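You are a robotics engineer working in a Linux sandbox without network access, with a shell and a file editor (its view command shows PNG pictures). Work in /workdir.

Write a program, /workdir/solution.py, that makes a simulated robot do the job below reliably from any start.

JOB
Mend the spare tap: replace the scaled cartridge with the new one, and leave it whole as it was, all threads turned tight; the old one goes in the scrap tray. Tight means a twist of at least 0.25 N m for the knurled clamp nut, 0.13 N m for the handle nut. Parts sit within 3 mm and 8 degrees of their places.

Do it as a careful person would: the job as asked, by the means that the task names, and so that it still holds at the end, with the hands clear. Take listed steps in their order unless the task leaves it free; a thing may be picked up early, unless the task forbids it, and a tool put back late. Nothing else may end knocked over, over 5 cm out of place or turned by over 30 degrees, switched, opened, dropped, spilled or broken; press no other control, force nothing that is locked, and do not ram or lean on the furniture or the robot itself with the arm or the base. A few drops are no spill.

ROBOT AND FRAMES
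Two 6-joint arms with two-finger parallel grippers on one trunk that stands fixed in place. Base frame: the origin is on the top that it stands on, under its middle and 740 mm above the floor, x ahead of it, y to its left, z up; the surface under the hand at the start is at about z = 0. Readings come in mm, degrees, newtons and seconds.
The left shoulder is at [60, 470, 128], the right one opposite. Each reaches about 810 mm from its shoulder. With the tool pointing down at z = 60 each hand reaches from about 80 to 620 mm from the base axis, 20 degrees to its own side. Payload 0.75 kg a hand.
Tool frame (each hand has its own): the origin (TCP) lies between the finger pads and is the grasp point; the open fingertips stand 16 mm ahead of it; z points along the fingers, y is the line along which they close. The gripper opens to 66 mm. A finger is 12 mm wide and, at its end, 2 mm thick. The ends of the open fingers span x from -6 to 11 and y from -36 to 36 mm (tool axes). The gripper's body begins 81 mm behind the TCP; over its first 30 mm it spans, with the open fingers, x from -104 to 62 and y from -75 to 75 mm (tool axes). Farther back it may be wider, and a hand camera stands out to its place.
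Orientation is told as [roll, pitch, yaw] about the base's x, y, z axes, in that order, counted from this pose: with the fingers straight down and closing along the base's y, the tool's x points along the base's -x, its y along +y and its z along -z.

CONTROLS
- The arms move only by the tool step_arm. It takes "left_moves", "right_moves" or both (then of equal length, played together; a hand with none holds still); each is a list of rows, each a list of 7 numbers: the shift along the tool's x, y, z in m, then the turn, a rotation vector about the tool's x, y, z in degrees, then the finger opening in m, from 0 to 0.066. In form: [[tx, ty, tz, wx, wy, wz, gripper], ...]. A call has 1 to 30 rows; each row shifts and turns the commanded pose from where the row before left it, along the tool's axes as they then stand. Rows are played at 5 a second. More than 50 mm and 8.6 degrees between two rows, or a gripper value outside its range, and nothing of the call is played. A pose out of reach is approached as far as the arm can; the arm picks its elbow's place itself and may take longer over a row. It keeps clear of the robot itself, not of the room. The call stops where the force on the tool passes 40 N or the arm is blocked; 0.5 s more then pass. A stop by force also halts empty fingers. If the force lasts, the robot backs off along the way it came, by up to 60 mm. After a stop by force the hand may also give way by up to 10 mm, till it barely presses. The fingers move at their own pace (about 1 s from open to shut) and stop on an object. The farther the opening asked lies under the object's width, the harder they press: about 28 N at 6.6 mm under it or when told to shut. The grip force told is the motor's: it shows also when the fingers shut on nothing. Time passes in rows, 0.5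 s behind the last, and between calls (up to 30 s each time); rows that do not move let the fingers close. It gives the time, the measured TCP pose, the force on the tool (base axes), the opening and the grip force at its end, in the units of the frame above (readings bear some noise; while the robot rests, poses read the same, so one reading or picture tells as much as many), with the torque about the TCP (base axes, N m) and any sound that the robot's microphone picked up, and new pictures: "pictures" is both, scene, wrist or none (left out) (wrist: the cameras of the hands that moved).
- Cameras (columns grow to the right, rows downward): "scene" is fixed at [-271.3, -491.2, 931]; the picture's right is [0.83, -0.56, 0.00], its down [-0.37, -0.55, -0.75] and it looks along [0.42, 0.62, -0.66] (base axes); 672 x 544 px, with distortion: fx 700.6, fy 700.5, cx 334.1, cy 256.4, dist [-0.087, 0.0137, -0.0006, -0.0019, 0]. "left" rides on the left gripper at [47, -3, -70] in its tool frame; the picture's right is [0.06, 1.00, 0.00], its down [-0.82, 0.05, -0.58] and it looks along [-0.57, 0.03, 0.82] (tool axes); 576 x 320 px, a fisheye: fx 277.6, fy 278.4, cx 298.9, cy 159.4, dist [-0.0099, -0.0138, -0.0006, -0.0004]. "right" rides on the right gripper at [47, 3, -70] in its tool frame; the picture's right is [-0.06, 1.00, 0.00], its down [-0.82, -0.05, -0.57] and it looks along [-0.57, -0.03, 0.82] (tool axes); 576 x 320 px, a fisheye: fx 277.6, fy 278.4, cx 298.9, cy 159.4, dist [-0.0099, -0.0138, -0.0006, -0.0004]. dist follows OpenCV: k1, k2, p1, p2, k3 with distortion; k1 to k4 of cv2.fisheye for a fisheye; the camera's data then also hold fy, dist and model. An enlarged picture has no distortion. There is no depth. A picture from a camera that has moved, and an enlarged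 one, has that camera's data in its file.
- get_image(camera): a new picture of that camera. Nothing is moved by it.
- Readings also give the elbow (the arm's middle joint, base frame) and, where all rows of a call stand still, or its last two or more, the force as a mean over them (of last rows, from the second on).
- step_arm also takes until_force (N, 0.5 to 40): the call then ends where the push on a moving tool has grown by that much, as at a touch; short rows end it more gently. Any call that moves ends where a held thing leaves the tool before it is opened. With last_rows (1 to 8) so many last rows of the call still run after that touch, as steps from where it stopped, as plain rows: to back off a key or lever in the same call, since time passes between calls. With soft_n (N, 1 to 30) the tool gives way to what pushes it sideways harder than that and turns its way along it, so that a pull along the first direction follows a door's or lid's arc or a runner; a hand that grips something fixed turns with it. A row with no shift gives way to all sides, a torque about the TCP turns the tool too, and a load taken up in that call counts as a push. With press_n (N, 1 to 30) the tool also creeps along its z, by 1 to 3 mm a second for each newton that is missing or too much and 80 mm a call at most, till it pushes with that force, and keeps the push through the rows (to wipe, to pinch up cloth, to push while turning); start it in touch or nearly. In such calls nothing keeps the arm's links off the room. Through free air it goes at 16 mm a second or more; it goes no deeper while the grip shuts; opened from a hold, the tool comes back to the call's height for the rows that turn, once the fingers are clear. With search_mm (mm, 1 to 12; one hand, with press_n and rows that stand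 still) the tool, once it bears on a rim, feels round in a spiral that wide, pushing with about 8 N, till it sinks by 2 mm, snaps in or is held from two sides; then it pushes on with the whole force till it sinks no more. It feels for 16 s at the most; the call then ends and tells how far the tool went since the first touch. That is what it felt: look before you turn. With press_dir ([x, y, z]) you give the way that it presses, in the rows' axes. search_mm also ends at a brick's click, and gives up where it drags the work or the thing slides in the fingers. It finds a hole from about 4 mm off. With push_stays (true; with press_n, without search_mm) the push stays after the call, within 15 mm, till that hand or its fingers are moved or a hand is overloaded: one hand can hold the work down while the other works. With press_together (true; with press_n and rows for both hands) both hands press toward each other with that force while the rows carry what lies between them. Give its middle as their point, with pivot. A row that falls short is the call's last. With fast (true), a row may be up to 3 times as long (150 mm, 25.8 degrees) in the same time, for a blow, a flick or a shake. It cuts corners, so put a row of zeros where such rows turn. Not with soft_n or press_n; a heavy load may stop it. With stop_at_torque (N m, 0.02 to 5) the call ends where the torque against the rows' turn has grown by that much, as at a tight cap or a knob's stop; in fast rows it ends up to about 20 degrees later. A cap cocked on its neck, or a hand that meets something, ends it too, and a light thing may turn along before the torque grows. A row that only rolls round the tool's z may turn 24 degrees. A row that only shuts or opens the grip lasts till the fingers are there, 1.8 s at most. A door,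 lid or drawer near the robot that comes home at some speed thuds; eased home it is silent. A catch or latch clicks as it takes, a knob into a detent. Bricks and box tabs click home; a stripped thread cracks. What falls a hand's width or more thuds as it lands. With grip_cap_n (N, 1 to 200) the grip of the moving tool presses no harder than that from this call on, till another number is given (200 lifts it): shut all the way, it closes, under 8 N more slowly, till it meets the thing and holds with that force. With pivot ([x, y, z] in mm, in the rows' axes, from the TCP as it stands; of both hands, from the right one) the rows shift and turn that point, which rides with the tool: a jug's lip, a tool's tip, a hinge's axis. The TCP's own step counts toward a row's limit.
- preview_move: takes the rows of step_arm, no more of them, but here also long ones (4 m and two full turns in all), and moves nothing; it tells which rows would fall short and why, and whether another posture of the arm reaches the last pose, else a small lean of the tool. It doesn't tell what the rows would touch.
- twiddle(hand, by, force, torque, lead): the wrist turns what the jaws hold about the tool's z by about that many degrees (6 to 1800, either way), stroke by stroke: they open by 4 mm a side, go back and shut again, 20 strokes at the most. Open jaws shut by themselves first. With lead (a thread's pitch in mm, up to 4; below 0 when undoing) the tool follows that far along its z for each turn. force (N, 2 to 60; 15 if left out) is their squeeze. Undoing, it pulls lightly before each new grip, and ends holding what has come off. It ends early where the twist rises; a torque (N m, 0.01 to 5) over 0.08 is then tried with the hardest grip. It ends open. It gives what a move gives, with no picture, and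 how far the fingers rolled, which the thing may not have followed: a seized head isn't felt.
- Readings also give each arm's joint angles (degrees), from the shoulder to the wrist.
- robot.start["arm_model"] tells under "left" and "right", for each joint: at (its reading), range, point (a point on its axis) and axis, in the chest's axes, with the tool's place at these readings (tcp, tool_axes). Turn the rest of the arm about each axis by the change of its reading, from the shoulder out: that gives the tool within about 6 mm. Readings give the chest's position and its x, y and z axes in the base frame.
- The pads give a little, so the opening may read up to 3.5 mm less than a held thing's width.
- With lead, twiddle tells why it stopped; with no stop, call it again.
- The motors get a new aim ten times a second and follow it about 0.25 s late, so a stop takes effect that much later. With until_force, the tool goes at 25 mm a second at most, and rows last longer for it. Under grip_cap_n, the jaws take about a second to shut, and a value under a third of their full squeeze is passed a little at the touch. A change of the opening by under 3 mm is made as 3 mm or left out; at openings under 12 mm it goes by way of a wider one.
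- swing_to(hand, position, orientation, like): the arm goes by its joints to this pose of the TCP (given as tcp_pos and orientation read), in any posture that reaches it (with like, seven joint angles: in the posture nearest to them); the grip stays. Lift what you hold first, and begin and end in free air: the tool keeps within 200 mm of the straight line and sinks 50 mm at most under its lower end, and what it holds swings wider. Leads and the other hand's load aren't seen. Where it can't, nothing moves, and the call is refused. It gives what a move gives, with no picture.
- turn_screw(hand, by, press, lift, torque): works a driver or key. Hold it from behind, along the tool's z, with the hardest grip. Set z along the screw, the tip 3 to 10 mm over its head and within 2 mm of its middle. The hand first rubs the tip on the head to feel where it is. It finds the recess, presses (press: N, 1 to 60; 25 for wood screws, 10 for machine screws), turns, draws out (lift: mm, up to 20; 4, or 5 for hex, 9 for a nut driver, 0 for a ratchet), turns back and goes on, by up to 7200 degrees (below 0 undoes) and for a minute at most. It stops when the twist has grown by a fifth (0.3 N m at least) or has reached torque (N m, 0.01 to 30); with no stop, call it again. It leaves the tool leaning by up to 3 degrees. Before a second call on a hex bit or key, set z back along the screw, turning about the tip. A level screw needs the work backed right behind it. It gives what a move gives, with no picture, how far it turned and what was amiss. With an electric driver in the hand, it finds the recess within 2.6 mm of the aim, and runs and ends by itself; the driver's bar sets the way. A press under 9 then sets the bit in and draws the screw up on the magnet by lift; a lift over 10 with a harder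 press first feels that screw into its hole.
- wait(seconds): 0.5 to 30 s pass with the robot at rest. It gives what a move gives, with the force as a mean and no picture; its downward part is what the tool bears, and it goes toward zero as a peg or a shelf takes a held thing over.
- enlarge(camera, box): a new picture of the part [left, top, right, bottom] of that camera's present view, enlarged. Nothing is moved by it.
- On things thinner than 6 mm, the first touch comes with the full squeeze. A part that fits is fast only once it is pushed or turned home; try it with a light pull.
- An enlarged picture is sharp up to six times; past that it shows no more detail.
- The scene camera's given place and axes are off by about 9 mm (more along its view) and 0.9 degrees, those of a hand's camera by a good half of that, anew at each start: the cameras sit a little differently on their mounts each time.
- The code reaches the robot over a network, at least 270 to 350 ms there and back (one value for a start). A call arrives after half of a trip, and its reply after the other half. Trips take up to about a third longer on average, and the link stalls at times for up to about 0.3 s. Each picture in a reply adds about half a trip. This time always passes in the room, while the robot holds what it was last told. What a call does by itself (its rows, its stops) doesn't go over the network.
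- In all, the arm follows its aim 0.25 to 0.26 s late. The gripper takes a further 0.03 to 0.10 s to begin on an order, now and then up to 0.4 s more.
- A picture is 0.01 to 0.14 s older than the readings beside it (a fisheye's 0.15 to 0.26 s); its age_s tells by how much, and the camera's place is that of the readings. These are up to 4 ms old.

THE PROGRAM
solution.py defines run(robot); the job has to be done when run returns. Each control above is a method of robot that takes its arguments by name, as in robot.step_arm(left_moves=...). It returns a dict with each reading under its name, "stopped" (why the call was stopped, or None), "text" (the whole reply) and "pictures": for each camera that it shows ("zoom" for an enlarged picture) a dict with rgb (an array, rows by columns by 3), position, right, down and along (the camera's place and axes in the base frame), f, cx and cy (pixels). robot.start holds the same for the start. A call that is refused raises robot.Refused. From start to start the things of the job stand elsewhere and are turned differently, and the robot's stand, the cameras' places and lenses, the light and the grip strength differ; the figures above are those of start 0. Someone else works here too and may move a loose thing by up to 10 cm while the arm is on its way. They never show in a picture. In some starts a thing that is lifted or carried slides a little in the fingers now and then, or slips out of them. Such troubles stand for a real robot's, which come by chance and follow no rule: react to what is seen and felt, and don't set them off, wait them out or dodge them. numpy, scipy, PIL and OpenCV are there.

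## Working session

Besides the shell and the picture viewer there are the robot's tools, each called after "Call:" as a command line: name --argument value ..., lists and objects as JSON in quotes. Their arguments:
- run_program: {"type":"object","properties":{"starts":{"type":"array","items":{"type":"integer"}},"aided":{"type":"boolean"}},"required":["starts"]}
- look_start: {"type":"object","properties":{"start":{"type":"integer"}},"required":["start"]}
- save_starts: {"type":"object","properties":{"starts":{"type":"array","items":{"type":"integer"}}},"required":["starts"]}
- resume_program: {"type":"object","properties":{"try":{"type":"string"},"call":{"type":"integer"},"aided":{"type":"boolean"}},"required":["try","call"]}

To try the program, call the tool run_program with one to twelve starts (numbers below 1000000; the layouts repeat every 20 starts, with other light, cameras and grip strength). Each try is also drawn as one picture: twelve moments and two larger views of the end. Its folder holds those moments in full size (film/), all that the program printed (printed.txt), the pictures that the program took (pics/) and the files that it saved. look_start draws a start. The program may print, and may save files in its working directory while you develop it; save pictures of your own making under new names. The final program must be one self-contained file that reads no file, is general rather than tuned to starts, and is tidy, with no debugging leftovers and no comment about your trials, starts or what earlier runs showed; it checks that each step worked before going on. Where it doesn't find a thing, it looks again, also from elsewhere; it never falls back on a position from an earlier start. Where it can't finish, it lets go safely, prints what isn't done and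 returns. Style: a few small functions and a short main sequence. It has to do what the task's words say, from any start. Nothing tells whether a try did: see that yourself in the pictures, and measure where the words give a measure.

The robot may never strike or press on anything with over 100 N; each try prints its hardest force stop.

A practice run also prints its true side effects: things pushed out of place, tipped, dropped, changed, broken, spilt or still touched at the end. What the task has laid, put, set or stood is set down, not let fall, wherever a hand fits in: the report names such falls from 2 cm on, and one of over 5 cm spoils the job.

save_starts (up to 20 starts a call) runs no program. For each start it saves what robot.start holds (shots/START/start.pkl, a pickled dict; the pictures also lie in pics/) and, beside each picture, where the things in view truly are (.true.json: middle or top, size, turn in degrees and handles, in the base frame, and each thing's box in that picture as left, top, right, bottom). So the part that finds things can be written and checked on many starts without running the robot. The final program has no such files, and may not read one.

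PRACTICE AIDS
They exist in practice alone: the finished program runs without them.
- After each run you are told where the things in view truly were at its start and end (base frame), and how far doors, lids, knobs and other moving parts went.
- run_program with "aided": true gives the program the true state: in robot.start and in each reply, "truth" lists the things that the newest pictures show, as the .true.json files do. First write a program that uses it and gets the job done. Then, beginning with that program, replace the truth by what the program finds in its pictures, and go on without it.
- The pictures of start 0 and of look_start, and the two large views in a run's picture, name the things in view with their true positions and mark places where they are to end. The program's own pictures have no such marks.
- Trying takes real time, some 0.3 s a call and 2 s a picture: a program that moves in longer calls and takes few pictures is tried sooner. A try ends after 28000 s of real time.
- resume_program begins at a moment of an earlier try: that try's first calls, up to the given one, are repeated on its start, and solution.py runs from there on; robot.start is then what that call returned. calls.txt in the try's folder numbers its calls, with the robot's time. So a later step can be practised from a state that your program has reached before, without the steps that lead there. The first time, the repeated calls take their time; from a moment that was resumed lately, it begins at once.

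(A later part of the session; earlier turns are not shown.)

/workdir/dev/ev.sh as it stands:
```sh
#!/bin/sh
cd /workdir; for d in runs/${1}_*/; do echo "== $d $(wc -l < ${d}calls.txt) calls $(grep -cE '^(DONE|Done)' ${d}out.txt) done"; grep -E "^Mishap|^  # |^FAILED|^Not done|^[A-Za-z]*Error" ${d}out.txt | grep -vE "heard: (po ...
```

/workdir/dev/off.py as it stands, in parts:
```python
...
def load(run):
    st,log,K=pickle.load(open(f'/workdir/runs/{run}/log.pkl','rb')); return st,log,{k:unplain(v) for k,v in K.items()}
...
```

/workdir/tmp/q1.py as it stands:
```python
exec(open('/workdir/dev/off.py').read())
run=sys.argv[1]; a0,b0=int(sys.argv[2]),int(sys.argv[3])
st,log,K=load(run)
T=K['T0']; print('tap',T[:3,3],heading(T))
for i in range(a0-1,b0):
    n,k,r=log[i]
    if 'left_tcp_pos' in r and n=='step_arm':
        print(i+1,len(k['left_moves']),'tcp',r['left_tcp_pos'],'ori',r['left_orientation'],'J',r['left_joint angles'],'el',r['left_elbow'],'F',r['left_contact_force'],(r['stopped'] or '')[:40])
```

Call:
run_program --starts '[48,49,50,51,52,53,54,55,56,57,58,59]'

```text
start 48: the program ran to its end; ended at 1508 s after 865 calls; force stops 0; side effects: none; picture: runs/046_start48/film.png
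truly, at the start (base frame, mm): new cartridge middle [340.0, 70.0, 41.0], turned -11.0 degrees; tap handle middle [270.0, 237.0, 154.0], turned -180.0 degrees; dome cover middle [270.0, 202.0, 117.0], turned 180.0 degrees; handle nut middle [270.0, 203.0, 174.0], turned -180.0 degrees; scrap top [304.0, -42.0, 4.0], turned -96.0 degrees; water filter base middle [270.0, -518.0, 34.0], turned -90.0 degrees; housing seal middle [405.0, -427.0, 19.0], turned -90.0 degrees; housing seal middle [405.0, -517.0, 19.0], turned -90.0 degrees; sediment cartridge middle [305.0, -282.0, 50.0], turned -90.0 degrees; seal rest middle [405.0, -517.0, 8.0], turned -90.0 degrees; carbon cartridge middle [205.0, -282.0, 50.0], turned -90.0 degrees; mineral cartridge middle [405.0, -282.0, 50.0], turned -90.0 degrees; housing seal middle [405.0, -607.0, 19.0], turned -90.0 degrees; leaflet middle [576.0, -517.0, 133.0], turned -90.0 degrees; spare tap body middle [270.0, 243.0, 58.0], turned 180.0 degrees; leaflet middle [561.0, 206.0, 133.0], turned -94.0 degrees
truly, at the end (base frame, mm): tap handle middle [271.0, 237.0, 154.0], turned 179.0 degrees; dome cover middle [270.0, 203.0, 117.0], turned -180.0 degrees; handle nut middle [270.0, 203.0, 174.0], turned -23.0 degrees; scaled cartridge middle [296.0, -33.0, 45.0], turned 176.0 degrees; scrap top [304.0, -42.0, 4.0], turned -96.0 degrees; spare tap body middle [270.0, 243.0, 58.0], turned 180.0 degrees; water filter base middle [270.0, -518.0, 34.0], turned -90.0 degrees; leaflet middle [561.0, 206.0, 133.0], turned -94.0 degrees; housing seal middle [405.0, -427.0, 19.0], turned -90.0 degrees; scrap tray middle [304.0, -42.0, 11.0], turned -96.0 degrees; housing seal middle [405.0, -517.0, 19.0], turned -90.0 degrees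; sediment cartridge middle [305.0, -282.0, 50.0], turned -90.0 degrees; seal rest middle [405.0, -517.0, 8.0], turned -90.0 degrees; carbon cartridge middle [205.0, -282.0, 50.0], turned -90.0 degrees; mineral cartridge middle [405.0, -282.0, 50.0], turned -90.0 degrees; housing seal middle [405.0, -607.0, 19.0], turned -90.0 degrees

start 49: the program ran to its end; ended at 1472 s after 824 calls; force stops 0; side effects: none; picture: runs/046_start49/film.png
truly, at the start (base frame, mm): new cartridge middle [312.0, 60.0, 41.0], turned -24.0 degrees; tap handle middle [320.0, 237.0, 154.0], turned -180.0 degrees; dome cover middle [320.0, 202.0, 117.0], turned 180.0 degrees; handle nut middle [320.0, 203.0, 174.0], turned -180.0 degrees; scrap top [331.0, -80.0, 4.0], turned -99.0 degrees; water filter base middle [320.0, -518.0, 34.0], turned -90.0 degrees; carbon cartridge middle [255.0, -282.0, 50.0], turned -90.0 degrees; sediment cartridge middle [355.0, -282.0, 50.0], turned -90.0 degrees; housing seal middle [455.0, -427.0, 19.0], turned -90.0 degrees; housing seal middle [455.0, -517.0, 19.0], turned -90.0 degrees; seal rest middle [455.0, -517.0, 8.0], turned -90.0 degrees; mineral cartridge middle [455.0, -282.0, 50.0], turned -90.0 degrees; spare tap body middle [320.0, 243.0, 58.0], turned 180.0 degrees; housing seal middle [455.0, -607.0, 19.0], turned -90.0 degrees; leaflet middle [547.0, 295.0, 133.0], turned -101.0 degrees; leaflet middle [626.0, -517.0, 133.0], turned -90.0 degrees
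truly, at the end (base frame, mm): tap handle middle [320.0, 237.0, 154.0], turned 179.0 degrees; dome cover middle [320.0, 202.0, 117.0], turned -180.0 degrees; handle nut middle [320.0, 202.0, 174.0], turned -23.0 degrees; scaled cartridge middle [327.0, -72.0, 45.0], turned 176.0 degrees; scrap top [331.0, -81.0, 4.0], turned -100.0 degrees; spare tap body middle [320.0, 243.0, 58.0], turned 180.0 degrees; leaflet middle [547.0, 295.0, 133.0], turned -101.0 degrees; water filter base middle [320.0, -518.0, 34.0], turned -90.0 degrees; carbon cartridge middle [255.0, -282.0, 50.0], turned -90.0 degrees; sediment cartridge middle [355.0, -282.0, 50.0], turned -90.0 degrees; housing seal middle [455.0, -427.0, 19.0], turned -90.0 degrees; housing seal middle [455.0, -517.0, 19.0], turned -90.0 degrees; scrap tray middle [331.0, -81.0, 11.0], turned -100.0 degrees; seal rest middle [455.0, -517.0, 8.0], turned -90.0 degrees; mineral cartridge middle [455.0, -282.0, 50.0], turned -90.0 degrees; housing seal middle [455.0, -607.0, 19.0], turned -90.0 degrees

start 50: the program ran to its end; ended at 1319 s after 731 calls; force stops 0; side effects: none; picture: runs/046_start50/film.png
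truly, at the start (base frame, mm): new cartridge middle [228.0, 84.0, 41.0], turned -152.0 degrees; tap handle middle [320.0, 237.0, 154.0], turned -180.0 degrees; dome cover middle [320.0, 202.0, 117.0], turned 180.0 degrees; handle nut middle [320.0, 203.0, 174.0], turned -180.0 degrees; scrap top [367.0, 1.0, 4.0], turned 32.0 degrees; water filter base middle [320.0, -518.0, 34.0], turned -90.0 degrees; carbon cartridge middle [255.0, -282.0, 50.0], turned -90.0 degrees; spare tap body middle [320.0, 243.0, 58.0], turned 180.0 degrees; sediment cartridge middle [355.0, -282.0, 50.0], turned -90.0 degrees; housing seal middle [455.0, -427.0, 19.0], turned -90.0 degrees; housing seal middle [455.0, -517.0, 19.0], turned -90.0 degrees; seal rest middle [455.0, -517.0, 8.0], turned -90.0 degrees; mineral cartridge middle [455.0, -282.0, 50.0], turned -90.0 degrees; housing seal middle [455.0, -607.0, 19.0], turned -90.0 degrees; leaflet middle [626.0, -517.0, 133.0], turned -90.0 degrees; inlet elbow middle [275.0, -194.0, 18.0], turned -90.0 degrees
truly, at the end (base frame, mm): tap handle middle [321.0, 237.0, 154.0], turned 178.0 degrees; dome cover middle [320.0, 202.0, 117.0], turned 180.0 degrees; handle nut middle [320.0, 202.0, 174.0], turned -28.0 degrees; scaled cartridge middle [367.0, 2.0, 45.0], turned -176.0 degrees; scrap top [367.0, 0.0, 4.0], turned 32.0 degrees; spare tap body middle [320.0, 243.0, 58.0], turned 180.0 degrees; leaflet middle [572.0, 171.0, 133.0], turned -93.0 degrees; scrap tray middle [367.0, 0.0, 11.0], turned 32.0 degrees; water filter base middle [320.0, -518.0, 34.0], turned -90.0 degrees; carbon cartridge middle [255.0, -282.0, 50.0], turned -90.0 degrees; sediment cartridge middle [355.0, -282.0, 50.0], turned -90.0 degrees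; housing seal middle [455.0, -427.0, 19.0], turned -90.0 degrees; housing seal middle [455.0, -517.0, 19.0], turned -90.0 degrees; seal rest middle [455.0, -517.0, 8.0], turned -90.0 degrees; mineral cartridge middle [455.0, -282.0, 50.0], turned -90.0 degrees; housing seal middle [455.0, -607.0, 19.0], turned -90.0 degrees

start 51: the program ran to its end; ended at 835 s after 435 calls; force stops 4, the hardest at 40 N; side effects: none; picture: runs/046_start51/film.png
truly, at the start (base frame, mm): new cartridge middle [317.0, -165.0, 41.0], turned -58.0 degrees; tap handle middle [320.0, 187.0, 154.0], turned -180.0 degrees; dome cover middle [320.0, 152.0, 117.0], turned 180.0 degrees; handle nut middle [320.0, 153.0, 174.0], turned -180.0 degrees; scrap top [377.0, -1.0, 4.0], turned -89.0 degrees; spare tap body middle [320.0, 193.0, 58.0], turned 180.0 degrees; scrap tray middle [377.0, -1.0, 11.0], turned -89.0 degrees; small plastic tub middle [155.0, -187.0, 32.0], turned -85.0 degrees; inlet elbow middle [275.0, -244.0, 18.0], turned -90.0 degrees; flow knob middle [375.0, -253.0, 13.0], turned -90.0 degrees; carbon cartridge middle [255.0, -332.0, 50.0], turned -90.0 degrees; sediment cartridge middle [355.0, -332.0, 50.0], turned -90.0 degrees; leaflet middle [610.0, 75.0, 133.0], turned -85.0 degrees; mineral cartridge middle [455.0, -332.0, 50.0], turned -90.0 degrees
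truly, at the end (base frame, mm): new cartridge middle [317.0, -165.0, 41.0], turned -58.0 degrees; stop ring middle [305.0, 397.0, 5.0], turned 90.0 degrees; tap handle middle [119.0, 180.0, 9.0], turned 140.0 degrees; knurled clamp nut middle [186.0, 169.0, 11.0], turned -57.0 degrees; dome cover middle [373.0, 481.0, 25.0], turned 90.0 degrees; handle nut middle [337.0, 442.0, 9.0], turned -94.0 degrees; scaled cartridge middle [372.0, -5.0, 45.0], turned -176.0 degrees; scrap top [378.0, -2.0, 4.0], turned -89.0 degrees; scrap tray middle [378.0, -2.0, 11.0], turned -89.0 degrees; spare tap body middle [320.0, 193.0, 58.0], turned 180.0 degrees; small plastic tub middle [155.0, -187.0, 32.0], turned -85.0 degrees; inlet elbow middle [275.0, -244.0, 18.0], turned -90.0 degrees; flow knob middle [375.0, -253.0, 13.0], turned -90.0 degrees; carbon cartridge middle [255.0, -332.0, 50.0], turned -90.0 degrees; sediment cartridge middle [355.0, -332.0, 50.0], turned -90.0 degrees; leaflet middle [610.0, 75.0, 133.0], turned -85.0 degrees

start 52: the program ran to its end; ended at 1399 s after 787 calls; force stops 0; side effects: none; picture: runs/046_start52/film.png
truly, at the start (base frame, mm): new cartridge middle [116.0, 133.0, 41.0], turned 31.0 degrees; tap handle middle [270.0, 187.0, 154.0], turned -180.0 degrees; dome cover middle [270.0, 152.0, 117.0], turned 180.0 degrees; handle nut middle [270.0, 153.0, 174.0], turned -180.0 degrees; scrap top [285.0, -81.0, 4.0], turned 127.0 degrees; sediment cartridge middle [305.0, -332.0, 50.0], turned -90.0 degrees; water filter base middle [270.0, -568.0, 34.0], turned -90.0 degrees; carbon cartridge middle [205.0, -332.0, 50.0], turned -90.0 degrees; housing seal middle [405.0, -477.0, 19.0], turned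 -90.0 degrees; mineral cartridge middle [405.0, -332.0, 50.0], turned -90.0 degrees; housing seal middle [405.0, -567.0, 19.0], turned -90.0 degrees; seal rest middle [405.0, -567.0, 8.0], turned -90.0 degrees; housing seal middle [405.0, -658.0, 19.0], turned -90.0 degrees; leaflet middle [576.0, -567.0, 133.0], turned -90.0 degrees; flow knob middle [325.0, -253.0, 13.0], turned -90.0 degrees; inlet elbow middle [225.0, -244.0, 18.0], turned -90.0 degrees
truly, at the end (base frame, mm): tap handle middle [271.0, 187.0, 154.0], turned 179.0 degrees; dome cover middle [270.0, 153.0, 117.0], turned -180.0 degrees; handle nut middle [270.0, 153.0, 174.0], turned -17.0 degrees; scaled cartridge middle [285.0, -82.0, 45.0], turned 173.0 degrees; scrap top [285.0, -82.0, 4.0], turned 127.0 degrees; spare tap body middle [270.0, 193.0, 58.0], turned 180.0 degrees; leaflet middle [521.0, 160.0, 133.0], turned -91.0 degrees; sediment cartridge middle [305.0, -332.0, 50.0], turned -90.0 degrees; scrap tray middle [285.0, -82.0, 11.0], turned 127.0 degrees; water filter base middle [270.0, -568.0, 34.0], turned -90.0 degrees; carbon cartridge middle [205.0, -332.0, 50.0], turned -90.0 degrees; housing seal middle [405.0, -477.0, 19.0], turned -90.0 degrees; mineral cartridge middle [405.0, -332.0, 50.0], turned -90.0 degrees; housing seal middle [405.0, -567.0, 19.0], turned -90.0 degrees; seal rest middle [405.0, -567.0, 8.0], turned -90.0 degrees; housing seal middle [405.0, -658.0, 19.0], turned -90.0 degrees

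start 53: the program ran to its end; ended at 1458 s after 874 calls; force stops 1, the hardest at 40 N; side effects: none; picture: runs/046_start53/film.png
truly, at the start (base frame, mm): new cartridge middle [165.0, -1.0, 41.0], turned 175.0 degrees; tap handle middle [270.0, 187.0, 154.0], turned -180.0 degrees; dome cover middle [270.0, 152.0, 117.0], turned 180.0 degrees; handle nut middle [270.0, 153.0, 174.0], turned -180.0 degrees; scrap top [292.0, -111.0, 4.0], turned 130.0 degrees; scrap tray middle [292.0, -111.0, 11.0], turned 130.0 degrees; leaflet middle [499.0, 102.0, 133.0], turned -95.0 degrees; spare tap body middle [270.0, 193.0, 58.0], turned 180.0 degrees; inlet elbow middle [225.0, -244.0, 18.0], turned -90.0 degrees; flow knob middle [325.0, -253.0, 13.0], turned -90.0 degrees; small plastic tub middle [105.0, -187.0, 32.0], turned -85.0 degrees; sediment cartridge middle [305.0, -332.0, 50.0], turned -90.0 degrees; carbon cartridge middle [205.0, -332.0, 50.0], turned -90.0 degrees; mineral cartridge middle [405.0, -332.0, 50.0], turned -90.0 degrees
truly, at the end (base frame, mm): tap handle middle [270.0, 187.0, 154.0], turned 179.0 degrees; dome cover middle [270.0, 152.0, 117.0], turned -180.0 degrees; handle nut middle [270.0, 152.0, 174.0], turned -16.0 degrees; scaled cartridge middle [291.0, -107.0, 45.0], turned 172.0 degrees; scrap top [292.0, -111.0, 4.0], turned 130.0 degrees; spare tap body middle [270.0, 193.0, 58.0], turned 180.0 degrees; leaflet middle [499.0, 102.0, 133.0], turned -95.0 degrees; scrap tray middle [292.0, -111.0, 11.0], turned 130.0 degrees; flow knob middle [325.0, -253.0, 13.0], turned -90.0 degrees; inlet elbow middle [225.0, -244.0, 18.0], turned -90.0 degrees; sediment cartridge middle [305.0,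 -332.0, 50.0], turned -90.0 degrees; mineral cartridge middle [405.0, -332.0, 50.0], turned -90.0 degrees; carbon cartridge middle [205.0, -332.0, 50.0], turned -90.0 degrees; small plastic tub middle [105.0, -187.0, 32.0], turned -85.0 degrees

start 54: the program ran to its end; ended at 1430 s after 795 calls; force stops 0; side effects: none; picture: runs/046_start54/film.png
truly, at the start (base frame, mm): new cartridge middle [148.0, 34.0, 41.0], turned 169.0 degrees; tap handle middle [270.0, 237.0, 154.0], turned -180.0 degrees; dome cover middle [270.0, 202.0, 117.0], turned 180.0 degrees; handle nut middle [270.0, 203.0, 174.0], turned -180.0 degrees; scrap top [285.0, 8.0, 4.0], turned -88.0 degrees; water filter base middle [270.0, -518.0, 34.0], turned -90.0 degrees; housing seal middle [405.0, -427.0, 19.0], turned -90.0 degrees; housing seal middle [405.0, -517.0, 19.0], turned -90.0 degrees; sediment cartridge middle [305.0, -282.0, 50.0], turned -90.0 degrees; spare tap body middle [270.0, 243.0, 58.0], turned 180.0 degrees; seal rest middle [405.0, -517.0, 8.0], turned -90.0 degrees; carbon cartridge middle [205.0, -282.0, 50.0], turned -90.0 degrees; mineral cartridge middle [405.0, -282.0, 50.0], turned -90.0 degrees; housing seal middle [405.0, -607.0, 19.0], turned -90.0 degrees; leaflet middle [576.0, -517.0, 133.0], turned -90.0 degrees; leaflet middle [505.0, 258.0, 133.0], turned -80.0 degrees
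truly, at the end (base frame, mm): tap handle middle [270.0, 237.0, 154.0], turned 179.0 degrees; dome cover middle [270.0, 202.0, 117.0], turned 180.0 degrees; handle nut middle [270.0, 202.0, 174.0], turned -21.0 degrees; scaled cartridge middle [283.0, 17.0, 45.0], turned 177.0 degrees; scrap top [285.0, 8.0, 4.0], turned -88.0 degrees; spare tap body middle [270.0, 243.0, 58.0], turned 180.0 degrees; leaflet middle [505.0, 258.0, 133.0], turned -80.0 degrees; scrap tray middle [285.0, 8.0, 11.0], turned -88.0 degrees; water filter base middle [270.0, -518.0, 34.0], turned -90.0 degrees; housing seal middle [405.0, -427.0, 19.0], turned -90.0 degrees; housing seal middle [405.0, -517.0, 19.0], turned -90.0 degrees; sediment cartridge middle [305.0, -282.0, 50.0], turned -90.0 degrees; seal rest middle [405.0, -517.0, 8.0], turned -90.0 degrees; carbon cartridge middle [205.0, -282.0, 50.0], turned -90.0 degrees; mineral cartridge middle [405.0, -282.0, 50.0], turned -90.0 degrees; housing seal middle [405.0, -607.0, 19.0], turned -90.0 degrees

start 55: the program ran to its end; ended at 1373 s after 801 calls; force stops 0; side effects: none; picture: runs/046_start55/film.png
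truly, at the start (base frame, mm): new cartridge middle [171.0, 22.0, 41.0], turned 54.0 degrees; tap handle middle [270.0, 187.0, 154.0], turned -180.0 degrees; dome cover middle [270.0, 152.0, 117.0], turned 180.0 degrees; handle nut middle [270.0, 153.0, 174.0], turned -180.0 degrees; scrap top [310.0, -29.0, 4.0], turned -117.0 degrees; sediment cartridge middle [305.0, -332.0, 50.0], turned -90.0 degrees; water filter base middle [270.0, -568.0, 34.0], turned -90.0 degrees; carbon cartridge middle [205.0, -332.0, 50.0], turned -90.0 degrees; mineral cartridge middle [405.0, -332.0, 50.0], turned -90.0 degrees; housing seal middle [405.0, -477.0, 19.0], turned -90.0 degrees; housing seal middle [405.0, -567.0, 19.0], turned -90.0 degrees; seal rest middle [405.0, -567.0, 8.0], turned -90.0 degrees; spare tap body middle [270.0, 193.0, 58.0], turned 180.0 degrees; leaflet middle [576.0, -567.0, 133.0], turned -90.0 degrees; housing seal middle [405.0, -658.0, 19.0], turned -90.0 degrees; flow knob middle [325.0, -253.0, 13.0], turned -90.0 degrees
truly, at the end (base frame, mm): tap handle middle [271.0, 187.0, 154.0], turned 179.0 degrees; dome cover middle [270.0, 152.0, 117.0], turned -180.0 degrees; handle nut middle [270.0, 152.0, 174.0], turned -14.0 degrees; scaled cartridge middle [308.0, -24.0, 45.0], turned 178.0 degrees; scrap top [310.0, -30.0, 4.0], turned -117.0 degrees; spare tap body middle [270.0, 193.0, 58.0], turned 180.0 degrees; scrap tray middle [310.0, -30.0, 11.0], turned -117.0 degrees; sediment cartridge middle [305.0, -332.0, 50.0], turned -90.0 degrees; leaflet middle [550.0, 220.0, 133.0], turned -79.0 degrees; water filter base middle [270.0, -568.0, 34.0], turned -90.0 degrees; carbon cartridge middle [205.0, -332.0, 50.0], turned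 -90.0 degrees; housing seal middle [405.0, -477.0, 19.0], turned -90.0 degrees; mineral cartridge middle [405.0, -332.0, 50.0], turned -90.0 degrees; housing seal middle [405.0, -567.0, 19.0], turned -90.0 degrees; seal rest middle [405.0, -567.0, 8.0], turned -90.0 degrees; leaflet middle [576.0, -567.0, 133.0], turned -90.0 degrees

start 56: the program ran to its end; ended at 1353 s after 776 calls; force stops 0; side effects: none; picture: runs/046_start56/film.png
truly, at the start (base frame, mm): new cartridge middle [135.0, 90.0, 41.0], turned 161.0 degrees; tap handle middle [270.0, 237.0, 154.0], turned -180.0 degrees; dome cover middle [270.0, 202.0, 117.0], turned 180.0 degrees; handle nut middle [270.0, 203.0, 174.0], turned -180.0 degrees; scrap top [259.0, 28.0, 4.0], turned 177.0 degrees; water filter base middle [270.0, -518.0, 34.0], turned -90.0 degrees; spare tap body middle [270.0, 243.0, 58.0], turned 180.0 degrees; housing seal middle [405.0, -427.0, 19.0], turned -90.0 degrees; housing seal middle [405.0, -517.0, 19.0], turned -90.0 degrees; sediment cartridge middle [305.0, -282.0, 50.0], turned -90.0 degrees; seal rest middle [405.0, -517.0, 8.0], turned -90.0 degrees; carbon cartridge middle [205.0, -282.0, 50.0], turned -90.0 degrees; mineral cartridge middle [405.0, -282.0, 50.0], turned -90.0 degrees; housing seal middle [405.0, -607.0, 19.0], turned -90.0 degrees; leaflet middle [503.0, 180.0, 133.0], turned -93.0 degrees; leaflet middle [576.0, -517.0, 133.0], turned -90.0 degrees
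truly, at the end (base frame, mm): tap handle middle [271.0, 237.0, 154.0], turned 179.0 degrees; dome cover middle [270.0, 202.0, 117.0], turned 180.0 degrees; handle nut middle [270.0, 202.0, 174.0], turned -20.0 degrees; scaled cartridge middle [258.0, 37.0, 45.0], turned 175.0 degrees; scrap top [259.0, 28.0, 4.0], turned 177.0 degrees; spare tap body middle [270.0, 243.0, 58.0], turned 180.0 degrees; leaflet middle [503.0, 180.0, 133.0], turned -93.0 degrees; scrap tray middle [259.0, 28.0, 11.0], turned 177.0 degrees; water filter base middle [270.0, -518.0, 34.0], turned -90.0 degrees; housing seal middle [405.0, -427.0, 19.0], turned -90.0 degrees; housing seal middle [405.0, -517.0, 19.0], turned -90.0 degrees; sediment cartridge middle [305.0, -282.0, 50.0], turned -90.0 degrees; seal rest middle [405.0, -517.0, 8.0], turned -90.0 degrees; carbon cartridge middle [205.0, -282.0, 50.0], turned -90.0 degrees; mineral cartridge middle [405.0, -282.0, 50.0], turned -90.0 degrees; housing seal middle [405.0, -607.0, 19.0], turned -90.0 degrees

start 57: the program ran to its end; ended at 1509 s after 901 calls; force stops 0; side effects: none; picture: runs/046_start57/film.png
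truly, at the start (base frame, mm): new cartridge middle [244.0, -3.0, 41.0], turned 26.0 degrees; tap handle middle [270.0, 187.0, 154.0], turned -180.0 degrees; dome cover middle [270.0, 152.0, 117.0], turned 180.0 degrees; handle nut middle [270.0, 153.0, 174.0], turned -180.0 degrees; scrap top [345.0, -19.0, 4.0], turned -100.0 degrees; sediment cartridge middle [305.0, -332.0, 50.0], turned -90.0 degrees; water filter base middle [270.0, -568.0, 34.0], turned -90.0 degrees; carbon cartridge middle [205.0, -332.0, 50.0], turned -90.0 degrees; housing seal middle [405.0, -477.0, 19.0], turned -90.0 degrees; mineral cartridge middle [405.0, -332.0, 50.0], turned -90.0 degrees; spare tap body middle [270.0, 193.0, 58.0], turned 180.0 degrees; housing seal middle [405.0, -567.0, 19.0], turned -90.0 degrees; seal rest middle [405.0, -567.0, 8.0], turned -90.0 degrees; leaflet middle [576.0, -567.0, 133.0], turned -90.0 degrees; housing seal middle [405.0, -658.0, 19.0], turned -90.0 degrees; flow knob middle [325.0, -253.0, 13.0], turned -90.0 degrees
truly, at the end (base frame, mm): tap handle middle [269.0, 189.0, 154.0], turned -179.0 degrees; dome cover middle [269.0, 154.0, 117.0], turned -178.0 degrees; handle nut middle [269.0, 154.0, 174.0], turned -16.0 degrees; scaled cartridge middle [339.0, -8.0, 45.0], turned -179.0 degrees; scrap top [345.0, -19.0, 4.0], turned -100.0 degrees; spare tap body middle [268.0, 195.0, 58.0], turned -179.0 degrees; scrap tray middle [345.0, -19.0, 11.0], turned -100.0 degrees; sediment cartridge middle [305.0, -332.0, 50.0], turned -90.0 degrees; water filter base middle [270.0, -568.0, 34.0], turned -90.0 degrees; carbon cartridge middle [205.0, -332.0, 50.0], turned -90.0 degrees; leaflet middle [568.0, 176.0, 133.0], turned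 -85.0 degrees; housing seal middle [405.0, -477.0, 19.0], turned -90.0 degrees; mineral cartridge middle [405.0, -332.0, 50.0], turned -90.0 degrees; housing seal middle [405.0, -567.0, 19.0], turned -90.0 degrees; seal rest middle [405.0, -567.0, 8.0], turned -90.0 degrees; leaflet middle [576.0, -567.0, 133.0], turned -90.0 degrees

start 58: the program ran to its end; ended at 1409 s after 824 calls; force stops 0; side effects: none; picture: runs/046_start58/film.png
truly, at the start (base frame, mm): new cartridge middle [101.0, 46.0, 41.0], turned 108.0 degrees; tap handle middle [270.0, 187.0, 154.0], turned -180.0 degrees; dome cover middle [270.0, 152.0, 117.0], turned 180.0 degrees; handle nut middle [270.0, 153.0, 174.0], turned -180.0 degrees; scrap top [323.0, -38.0, 4.0], turned -68.0 degrees; leaflet middle [503.0, 278.0, 133.0], turned -80.0 degrees; sediment cartridge middle [305.0, -332.0, 50.0], turned -90.0 degrees; water filter base middle [270.0, -568.0, 34.0], turned -90.0 degrees; carbon cartridge middle [205.0, -332.0, 50.0], turned -90.0 degrees; mineral cartridge middle [405.0, -332.0, 50.0], turned -90.0 degrees; housing seal middle [405.0, -477.0, 19.0], turned -90.0 degrees; housing seal middle [405.0, -567.0, 19.0], turned -90.0 degrees; seal rest middle [405.0, -567.0, 8.0], turned -90.0 degrees; leaflet middle [576.0, -567.0, 133.0], turned -90.0 degrees; housing seal middle [405.0, -658.0, 19.0], turned -90.0 degrees; flow knob middle [325.0, -253.0, 13.0], turned -90.0 degrees
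truly, at the end (base frame, mm): tap handle middle [271.0, 187.0, 154.0], turned 179.0 degrees; dome cover middle [270.0, 152.0, 117.0], turned -179.0 degrees; handle nut middle [270.0, 152.0, 174.0], turned -30.0 degrees; scaled cartridge middle [326.0, -41.0, 45.0], turned 178.0 degrees; scrap top [323.0, -38.0, 4.0], turned -68.0 degrees; spare tap body middle [270.0, 193.0, 58.0], turned 180.0 degrees; scrap tray middle [323.0, -38.0, 11.0], turned -68.0 degrees; leaflet middle [503.0, 278.0, 133.0], turned -80.0 degrees; sediment cartridge middle [305.0, -332.0, 50.0], turned -90.0 degrees; water filter base middle [270.0, -568.0, 34.0], turned -90.0 degrees; carbon cartridge middle [205.0, -332.0, 50.0], turned -90.0 degrees; mineral cartridge middle [405.0, -332.0, 50.0], turned -90.0 degrees; housing seal middle [405.0, -477.0, 19.0], turned -90.0 degrees; housing seal middle [405.0, -567.0, 19.0], turned -90.0 degrees; seal rest middle [405.0, -567.0, 8.0], turned -90.0 degrees; leaflet middle [576.0, -567.0, 133.0], turned -90.0 degrees

start 59: the program ran to its end; ended at 1480 s after 836 calls; force stops 0; side effects: none; picture: runs/046_start59/film.png
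truly, at the start (base frame, mm): new cartridge middle [100.0, 96.0, 41.0], turned -179.0 degrees; tap handle middle [270.0, 187.0, 154.0], turned -180.0 degrees; dome cover middle [270.0, 152.0, 117.0], turned 180.0 degrees; handle nut middle [270.0, 153.0, 174.0], turned -180.0 degrees; scrap top [276.0, -46.0, 4.0], turned -80.0 degrees; leaflet middle [508.0, 259.0, 133.0], turned -91.0 degrees; sediment cartridge middle [305.0, -332.0, 50.0], turned -90.0 degrees; water filter base middle [270.0, -568.0, 34.0], turned -90.0 degrees; carbon cartridge middle [205.0, -332.0, 50.0], turned -90.0 degrees; mineral cartridge middle [405.0, -332.0, 50.0], turned -90.0 degrees; housing seal middle [405.0, -477.0, 19.0], turned -90.0 degrees; housing seal middle [405.0, -567.0, 19.0], turned -90.0 degrees; seal rest middle [405.0, -567.0, 8.0], turned -90.0 degrees; spare tap body middle [270.0, 193.0, 58.0], turned 180.0 degrees; leaflet middle [576.0, -567.0, 133.0], turned -90.0 degrees; housing seal middle [405.0, -658.0, 19.0], turned -90.0 degrees
truly, at the end (base frame, mm): tap handle middle [271.0, 187.0, 154.0], turned 180.0 degrees; dome cover middle [270.0, 152.0, 117.0], turned -180.0 degrees; handle nut middle [270.0, 152.0, 174.0], turned -14.0 degrees; scaled cartridge middle [275.0, -39.0, 45.0], turned 173.0 degrees; scrap top [276.0, -47.0, 4.0], turned -80.0 degrees; spare tap body middle [270.0, 193.0, 58.0], turned 180.0 degrees; leaflet middle [508.0, 259.0, 133.0], turned -91.0 degrees; scrap tray middle [276.0, -47.0, 11.0], turned -80.0 degrees; sediment cartridge middle [305.0, -332.0, 50.0], turned -90.0 degrees; water filter base middle [270.0, -568.0, 34.0], turned -90.0 degrees; carbon cartridge middle [205.0, -332.0, 50.0], turned -90.0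 degrees; mineral cartridge middle [405.0, -332.0, 50.0], turned -90.0 degrees; housing seal middle [405.0, -477.0, 19.0], turned -90.0 degrees; housing seal middle [405.0, -567.0, 19.0], turned -90.0 degrees; seal rest middle [405.0, -567.0, 8.0], turned -90.0 degrees; leaflet middle [576.0, -567.0, 133.0], turned -90.0 degrees
```

```bash
cd /workdir; sh dev/ev.sh 046
```

```text
== runs/046_start48/ 865 calls 1 done
Mishap: the clamp nut is not where it was.
== runs/046_start49/ 824 calls 1 done
== runs/046_start50/ 731 calls 1 done
== runs/046_start51/ 435 calls 0 done
  # 380 step_arm ['left hand out of reach, approached as far as the arm can: row 2 (row 2: the arm would meet the other arm; short by 4.0 mm and 5.0 d
Mishap: the arm was stopped (it would meet the robot).
  # 385 step_arm ['stopped in row 2 (left hand): the force on the tool passed its limit at 40 N (the readings are from after the stop) (hand on the ot
Mishap: the arm was stopped (stopped in row 2 (left hand): the force on the tool passed its limit at 40 N (the readings are from after the stop) (hand
  # 391 step_arm ['stopped in row 4 (left hand): the force on the tool passed its limit at 40 N (the readings are from after the stop)']
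Mishap: the arm was stopped (stopped in row 4 (left hand): the force on the tool passed its limit at 40 N (the readings are from after the stop)).
  # 400 step_arm ['left hand out of reach, approached as far as the arm can: row 8 (row 8: the arm would meet the other arm; short by 13.0 mm and 3.0 
Mishap: the arm was stopped (stopped in row 9 (right hand): the force on the tool passed its limit at 40 N (the readings are from after the stop) (han
== runs/046_start52/ 787 calls 1 done
== runs/046_start53/ 874 calls 1 done
  # 319 step_arm ['stopped in row 8 (left hand): the force on the tool passed its limit at 40 N (the readings are from after the stop) (hand on the ot
Mishap: the arm was stopped (stopped in row 8 (left hand): the force on the tool passed its limit at 40 N (the readings are from after the stop) (hand
== runs/046_start54/ 795 calls 1 done
  # 498 step_arm ["left hand out of reach, approached as far as the arm can: row 1 (row 1: the arm can't take that pose from this posture; short by 0.
== runs/046_start55/ 801 calls 1 done
== runs/046_start56/ 776 calls 1 done
== runs/046_start57/ 901 calls 1 done
  # 279 step_arm ['stopped in row 7 (left hand): the held thing left the tool']
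Mishap: the arm was stopped (stopped in row 7 (left hand): the held thing left the tool).
  # 298 step_arm ['stopped in row 5 (left hand): the held thing left the tool']
Mishap: the arm was stopped (stopped in row 5 (left hand): the held thing left the tool).
== runs/046_start58/ 824 calls 1 done
  # 550 step_arm ["left hand out of reach, approached as far as the arm can: row 1 (row 1: the arm can't take that pose from this posture; short by 0.
== runs/046_start59/ 836 calls 1 done
  # 422 step_arm ['stopped in row 3 (left hand): the held thing left the tool']
Mishap: the arm was stopped (stopped in row 3 (left hand): the held thing left the tool).
```

```bash
cd /workdir; python3 - <<'EOF'
import pickle,glob
for d in sorted(glob.glob('runs/046_*')+glob.glob('runs/035_*')):
    st,log,K=pickle.load(open(d+'/log.pkl','rb'))
    print(d[5:],st['right_tcp_pos'],st['right_orientation'],st['right_elbow'],'L',st['left_tcp_pos'])
EOF
python3 tmp/q1.py 046_start51 376 386 | cut -c1-220; python3 tmp/q1.py 046_start53 315 320 | cut -c1-220
```

```text
035_start20 [300.8, -470.3, 325.4] [-0.1, 0.6, 0.1] [18.1, -469.9, 430.9] L [277.6, 367.4, 293.1]
035_start24 [300.8, -470.3, 325.0] [-0.1, 0.7, -0.2] [18.0, -469.8, 431.1] L [392.3, 419.4, 292.7]
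035_start26 [300.7, -469.5, 325.5] [0.0, 0.6, -0.1] [18.2, -470.2, 431.2] L [327.8, 260.0, 292.5]
035_start30 [300.6, -469.6, 325.2] [0.1, 0.6, -0.1] [18.0, -469.9, 431.1] L [361.6, 350.8, 293.1]
035_start32 [301.0, -469.8, 325.0] [0.1, 0.6, 0.2] [18.1, -470.0, 431.0] L [322.0, 441.6, 292.9]
035_start33 [300.6, -469.8, 325.1] [-0.1, 0.7, 0.2] [17.9, -470.0, 431.1] L [342.1, 311.5, 293.0]
035_start34 [300.4, -470.2, 324.7] [-0.1, 0.8, -0.2] [18.0, -470.2, 431.0] L [334.5, 396.9, 292.6]
035_start35 [300.9, -469.8, 325.1] [0.0, 0.7, 0.2] [17.9, -470.0, 431.0] L [359.8, 380.9, 292.8]
035_start36 [300.8, -469.7, 325.4] [0.0, 0.6, -0.1] [17.9, -470.0, 431.2] L [252.1, 390.9, 339.4]
035_start37 [300.7, -469.7, 325.1] [0.0, 0.7, -0.1] [18.1, -470.2, 431.0] L [321.6, 267.6, 292.3]
035_start38 [300.7, -469.8, 324.8] [-0.1, 0.7, 0.2] [18.0, -470.1, 431.1] L [286.5, 305.6, 327.3]
035_start39 [300.5, -469.8, 325.3] [-0.1, 0.6, 0.0] [18.1, -470.0, 431.0] L [269.9, 356.2, 293.3]
046_start48 [300.8, -470.2, 324.9] [-0.1, 0.7, 0.1] [18.2, -470.0, 431.0] L [348.0, 470.6, 293.1]
046_start49 [300.7, -469.7, 325.5] [0.0, 0.6, 0.2] [17.9, -470.0, 431.1] L [284.5, 355.1, 366.0]
046_start50 [300.4, -469.4, 325.1] [0.1, 0.6, -0.1] [17.9, -469.8, 430.9] L [268.3, 321.9, 347.5]
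046_start51 [284.7, -48.4, 291.2] [-0.8, 0.4, 0.3] [164.9, -274.0, 337.9] L [292.6, 198.7, 292.2]
046_start52 [300.7, -469.7, 325.2] [0.1, 0.6, 0.2] [17.9, -469.9, 431.2] L [357.8, 451.4, 293.0]
046_start53 [288.0, -38.8, 290.9] [0.8, -0.4, 0.3] [171.2, -258.8, 320.0] L [307.9, 283.7, 347.0]
046_start54 [300.3, -470.3, 324.7] [-0.1, 0.8, -0.2] [17.9, -469.9, 431.0] L [255.2, 332.1, 347.7]
046_start55 [300.6, -469.9, 325.2] [0.0, 0.7, 0.2] [18.1, -469.9, 431.1] L [276.1, 314.5, 358.7]
046_start56 [300.9, -469.9, 325.4] [0.0, 0.6, -0.1] [17.9, -470.0, 431.1] L [298.0, 396.0, 293.3]
046_start57 [300.8, -469.6, 325.2] [0.0, 0.7, -0.1] [18.0, -469.9, 431.2] L [290.5, 301.7, 337.2]
046_start58 [300.5, -469.8, 325.0] [-0.1, 0.7, 0.2] [18.0, -470.1, 430.9] L [376.4, 427.2, 292.4]
046_start59 [300.7, -469.9, 325.2] [-0.1, 0.6, 0.0] [17.9, -470.0, 431.0] L [377.1, 379.1, 292.9]
tap [321.25 150.53  -0.55] -1.1334811066121233
376 2 tcp [370.9, -3.2, 56.5] ori [1.0, -19.0, -57.5] J [57.0, 34.1, 0.0, 74.9, -1.0, 52.0, 0.1] el [179.1, 288.1, 342.9] F [0.0, -1.2, 0.4] 
377 7 tcp [361.7, 10.9, 97.2] ori [1.0, -18.5, -57.4] J [57.0, 28.6, 0.0, 76.2, -1.1, 56.8, 0.1] el [166.9, 306.1, 363.2] F [5.9, -7.2, -1.9] 
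378 2 tcp [361.6, 11.0, 97.3] ori [1.0, -18.5, -57.5] J [57.0, 28.6, 0.0, 76.2, -1.1, 56.8, 0.1] el [166.9, 306.1, 363.2] F [1.7, -1.9, -0.3] 
379 10 tcp [357.5, 15.1, 203.7] ori [2.8, -15.0, -59.1] J [57.7, 27.9, 0.0, 56.0, -2.5, 81.0, -1.0] el [163.2, 307.0, 364.9] F [-11.4, 14.8, -28.1] 
380 30 tcp [360.4, 10.5, 205.9] ori [4.2, -15.7, -63.8] J [57.7, 28.6, 0.0, 54.8, -2.6, 80.6, -5.4] el [164.1, 304.0, 363.0] F [-4.1, 5.8, -18.1] 
382 2 tcp [360.9, 10.5, 205.9] ori [4.4, -15.7, -64.0] J [57.8, 28.6, 0.0, 54.8, -2.7, 80.6, -5.6] el [165.0, 304.0, 363.0] F [-4.4, 7.7, -18.8] 
383 4 tcp [360.3, 11.5, 210.8] ori [4.6, -13.8, -64.8] J [57.8, 30.3, 0.0, 50.6, -2.9, 84.9, -6.5] el [168.2, 298.1, 357.1] F [-11.3, 16.6, -34.5] 
384 2 tcp [360.7, 11.5, 211.3] ori [4.8, -13.8, -64.8] J [57.8, 30.4, 0.0, 50.5, -3.1, 84.9, -6.6] el [168.2, 298.1, 357.1] F [-7.2, 10.9, -27.5] 
385 2 tcp [361.4, 10.0, 208.3] ori [4.9, -13.0, -65.3] J [57.9, 31.5, 0.0, 48.9, -3.3, 86.1, -7.0] el [170.0, 293.8, 353.0] F [6.4, -11.5, 4.3] stopped in row 2 (left hand): the force 
tap [267.62 155.89  -0.82] -0.25603190952818977
315 2 tcp [265.6, 154.7, 148.6] ori [0.8, -29.1, -62.8] J [55.5, -11.1, 0.0, 122.7, 4.3, 39.5, -9.7] el [59.9, 469.0, 434.0] F [0.5, -0.8, -5.9] 
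316 2 tcp [266.1, 154.9, 151.0] ori [0.8, -29.5, -62.8] J [55.3, -11.4, 0.0, 122.7, 4.6, 39.4, -10.2] el [58.9, 470.9, 434.0] F [2.1, -3.9, -2.0] 
317 7 tcp [264.4, 157.3, 179.4] ori [0.9, -29.5, -63.0] J [55.3, -13.7, 0.0, 119.2, 4.1, 45.3, -9.6] el [52.1, 480.9, 434.2] F [1.1, -1.7, -3.9] 
318 10 tcp [263.7, 158.0, 232.0] ori [1.1, -29.7, -63.1] J [55.4, -15.9, 0.0, 111.1, 3.3, 55.2, -8.6] el [45.9, 490.0, 433.1] F [1.1, -0.4, -4.3] 
319 8 tcp [298.7, 13.1, 241.5] ori [-5.0, -29.6, -53.3] J [62.2, 11.0, 0.0, 78.4, 0.7, 60.8, 7.3] el [114.0, 367.9, 410.8] F [-0.1, -2.7, 0.5] stopped in row 8 (left hand): the force 
```

View /workdir/runs/046_start51/film.png

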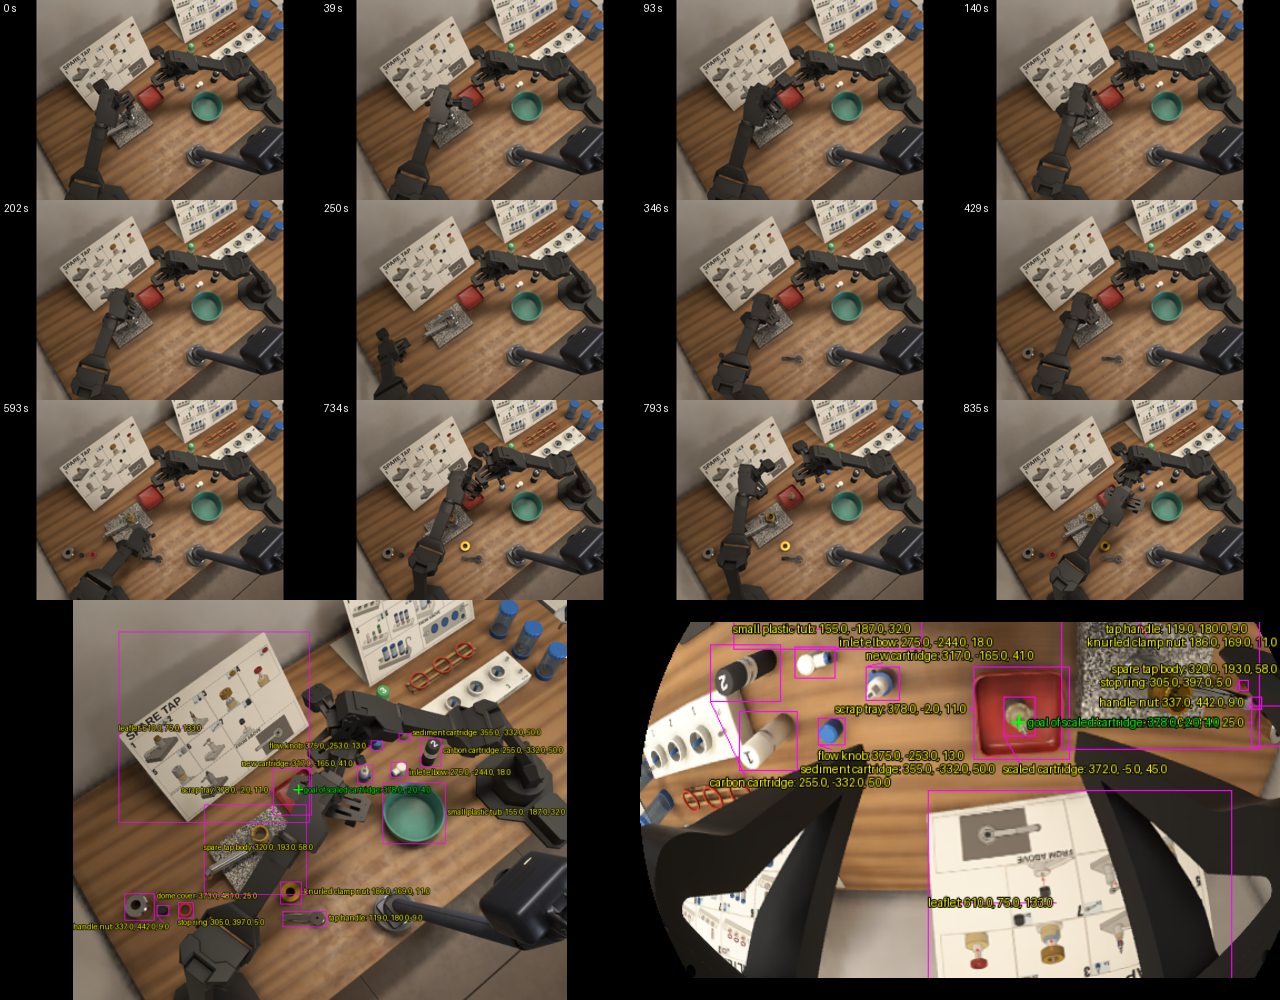

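```bash
cd /workdir && python3 - <<'EOF'
import pickle,glob
for d in sorted(glob.glob('shots/*/start.pkl'),key=lambda s:int(s.split('/')[1])):
    st=pickle.load(open(d,'rb'))
    if abs(st['right_tcp_pos'][1]+470)>5: print(d,st['right_tcp_pos'],st['right_orientation'],'L',st['left_tcp_pos'])
print(len(glob.glob('shots/*/start.pkl')))
EOF
grep -h "out of reach" runs/046_start5[48]/out.txt | cut -c1-300; python3 tmp/q1.py 046_start54 496 499 | cut -c1-200; grep -n -B8 -A25 "held thing left" runs/046_start57/out.txt | grep -v "truth\|so far\|roll\|sight" | cut -c1-140 | head -70
```

```text
20
  # 498 step_arm ["left hand out of reach, approached as far as the arm can: row 1 (row 1: the arm can't take that pose from this posture; short by 0.0 mm and 4.0 degrees)"]
  # 550 step_arm ["left hand out of reach, approached as far as the arm can: row 1 (row 1: the arm can't take that pose from this posture; short by 0.0 mm and 3.0 degrees)"]
tap [268.93 203.98  -1.31] -0.25511151575460644
496 5 tcp [269.4, 201.8, 130.9] ori [-0.3, 0.0, -45.8] J [51.9, -0.5, 0.0, 109.6, 0.3, 71.0, 5.9] el [94.9, 425.0, 428.9] F [-0.4, 0.4, 4.5] 
497 5 tcp [269.3, 201.6, 130.8] ori [-0.6, -0.1, -57.4] J [51.7, -0.5, 0.0, 109.6, 0.6, 70.9, -6.0] el [94.9, 425.0, 428.9] F [-0.3, -0.2, 4.8] 
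498 2 tcp [269.3, 201.6, 130.8] ori [-0.6, -0.1, -57.6] J [51.7, -0.5, 0.0, 109.6, 0.6, 70.9, -6.1] el [94.9, 425.0, 428.9] F [1.6, -1.3, 1.1] 
499 10 tcp [268.1, 202.5, 213.3] ori [-0.5, -0.4, -57.5] J [51.8, -4.0, 0.0, 97.5, 0.6, 86.2, -5.9] el [84.1, 440.1, 431.1] F [0.3, -0.2, -5.0] 
76- close_on -> None n 257 t 494
80- close_on -> None n 273 t 522
82- loosen -> True n 278 t 532
83:  # 279 step_arm ['stopped in row 7 (left hand): the held thing left the tool; the commanded pose is now the measured one']
84: take_off RAISES Trouble('the arm was stopped (stopped in row 7 (left hand): the held thing left the tool; the commanded pose is now the 
85:Mishap: the arm was stopped (stopped in row 7 (left hand): the held thing left the tool; the commanded pose is now the measured one).
86-TROUBLE n 279 p [  0.73  -0.1  171.41] tilt [-0.22  0.03] yaw 102.4 F [ 2.2 -1.8  1.1] M [ 0.15  0.06 -0.16] w 8.4 dz 0.00
87-STATE trouble1 call 280
88-empty_hand clamp nut -> False n 283 t 540
90-   fit 8 clamp nut off [-0.26 -0.36 -3.14  0.14  0.12  0.  ] share 0.89
91- seen_on_tap clamp nut -> [266.05 150.64 110.2    0.23   0.07  -0.26] n 286 t 542
92-search clamp nut -> [266.05 150.64 110.2    0.23   0.07  -0.26] n 286 t 542
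95- close_on -> None n 297 t 562
96:  # 298 step_arm ['stopped in row 5 (left hand): the held thing left the tool; the commanded pose is now the measured one']
97: take_off RAISES Trouble('the arm was stopped (stopped in row 5 (left hand): the held thing left the tool; the commanded pose is now the 
98:Mishap: the arm was stopped (stopped in row 5 (left hand): the held thing left the tool; the commanded pose is now the measured one).
99-TROUBLE n 298 p [ 23.05  16.37 139.21] tilt [0.12 2.16] yaw -135.4 F [-0.2  0.5 -0.7] M [-0.23 -0.08  0.01] w 0.0 dz 0.00
100-STATE trouble2 call 299
101-empty_hand clamp nut -> False n 302 t 572
103-   fit 9 clamp nut off [-0.3  -0.46 -3.28  0.13  0.07  0.  ] share 0.89
104- seen_on_tap clamp nut -> [265.26 152.49 110.45   0.21   0.01   1.23] n 307 t 582
105-search clamp nut -> [265.26 152.49 110.45   0.21   0.01   1.23] n 307 t 582
108- close_on -> None n 325 t 611
110- loosen -> True n 331 t 622
111-take_off -> None n 333 t 628
112-   fit 10 clamp nut off [ 0.53  0.21  1.02  0.09 -0.05  0.  ] share 0.98
113- inspect clamp nut -> True n 336 t 632
114- sink -> 0.35 n 346 t 646
115-set_down -> None n 350 t 652
116-STATE remove clamp nut call 350
118- close_on -> None n 363 t 676
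119- loosen -> True n 367 t 681
120-take_off -> None n 369 t 686
121-tray_place -> [334.31 -10.14   4.     0.     0.     0.  ] n 372 t 690
122-   fit 11 old cartridge off [ 0.66  0.12 -1.17 -0.71 -2.6  -1.65] share 0.70
123- inspect old cartridge -> True n 376 t 696
```

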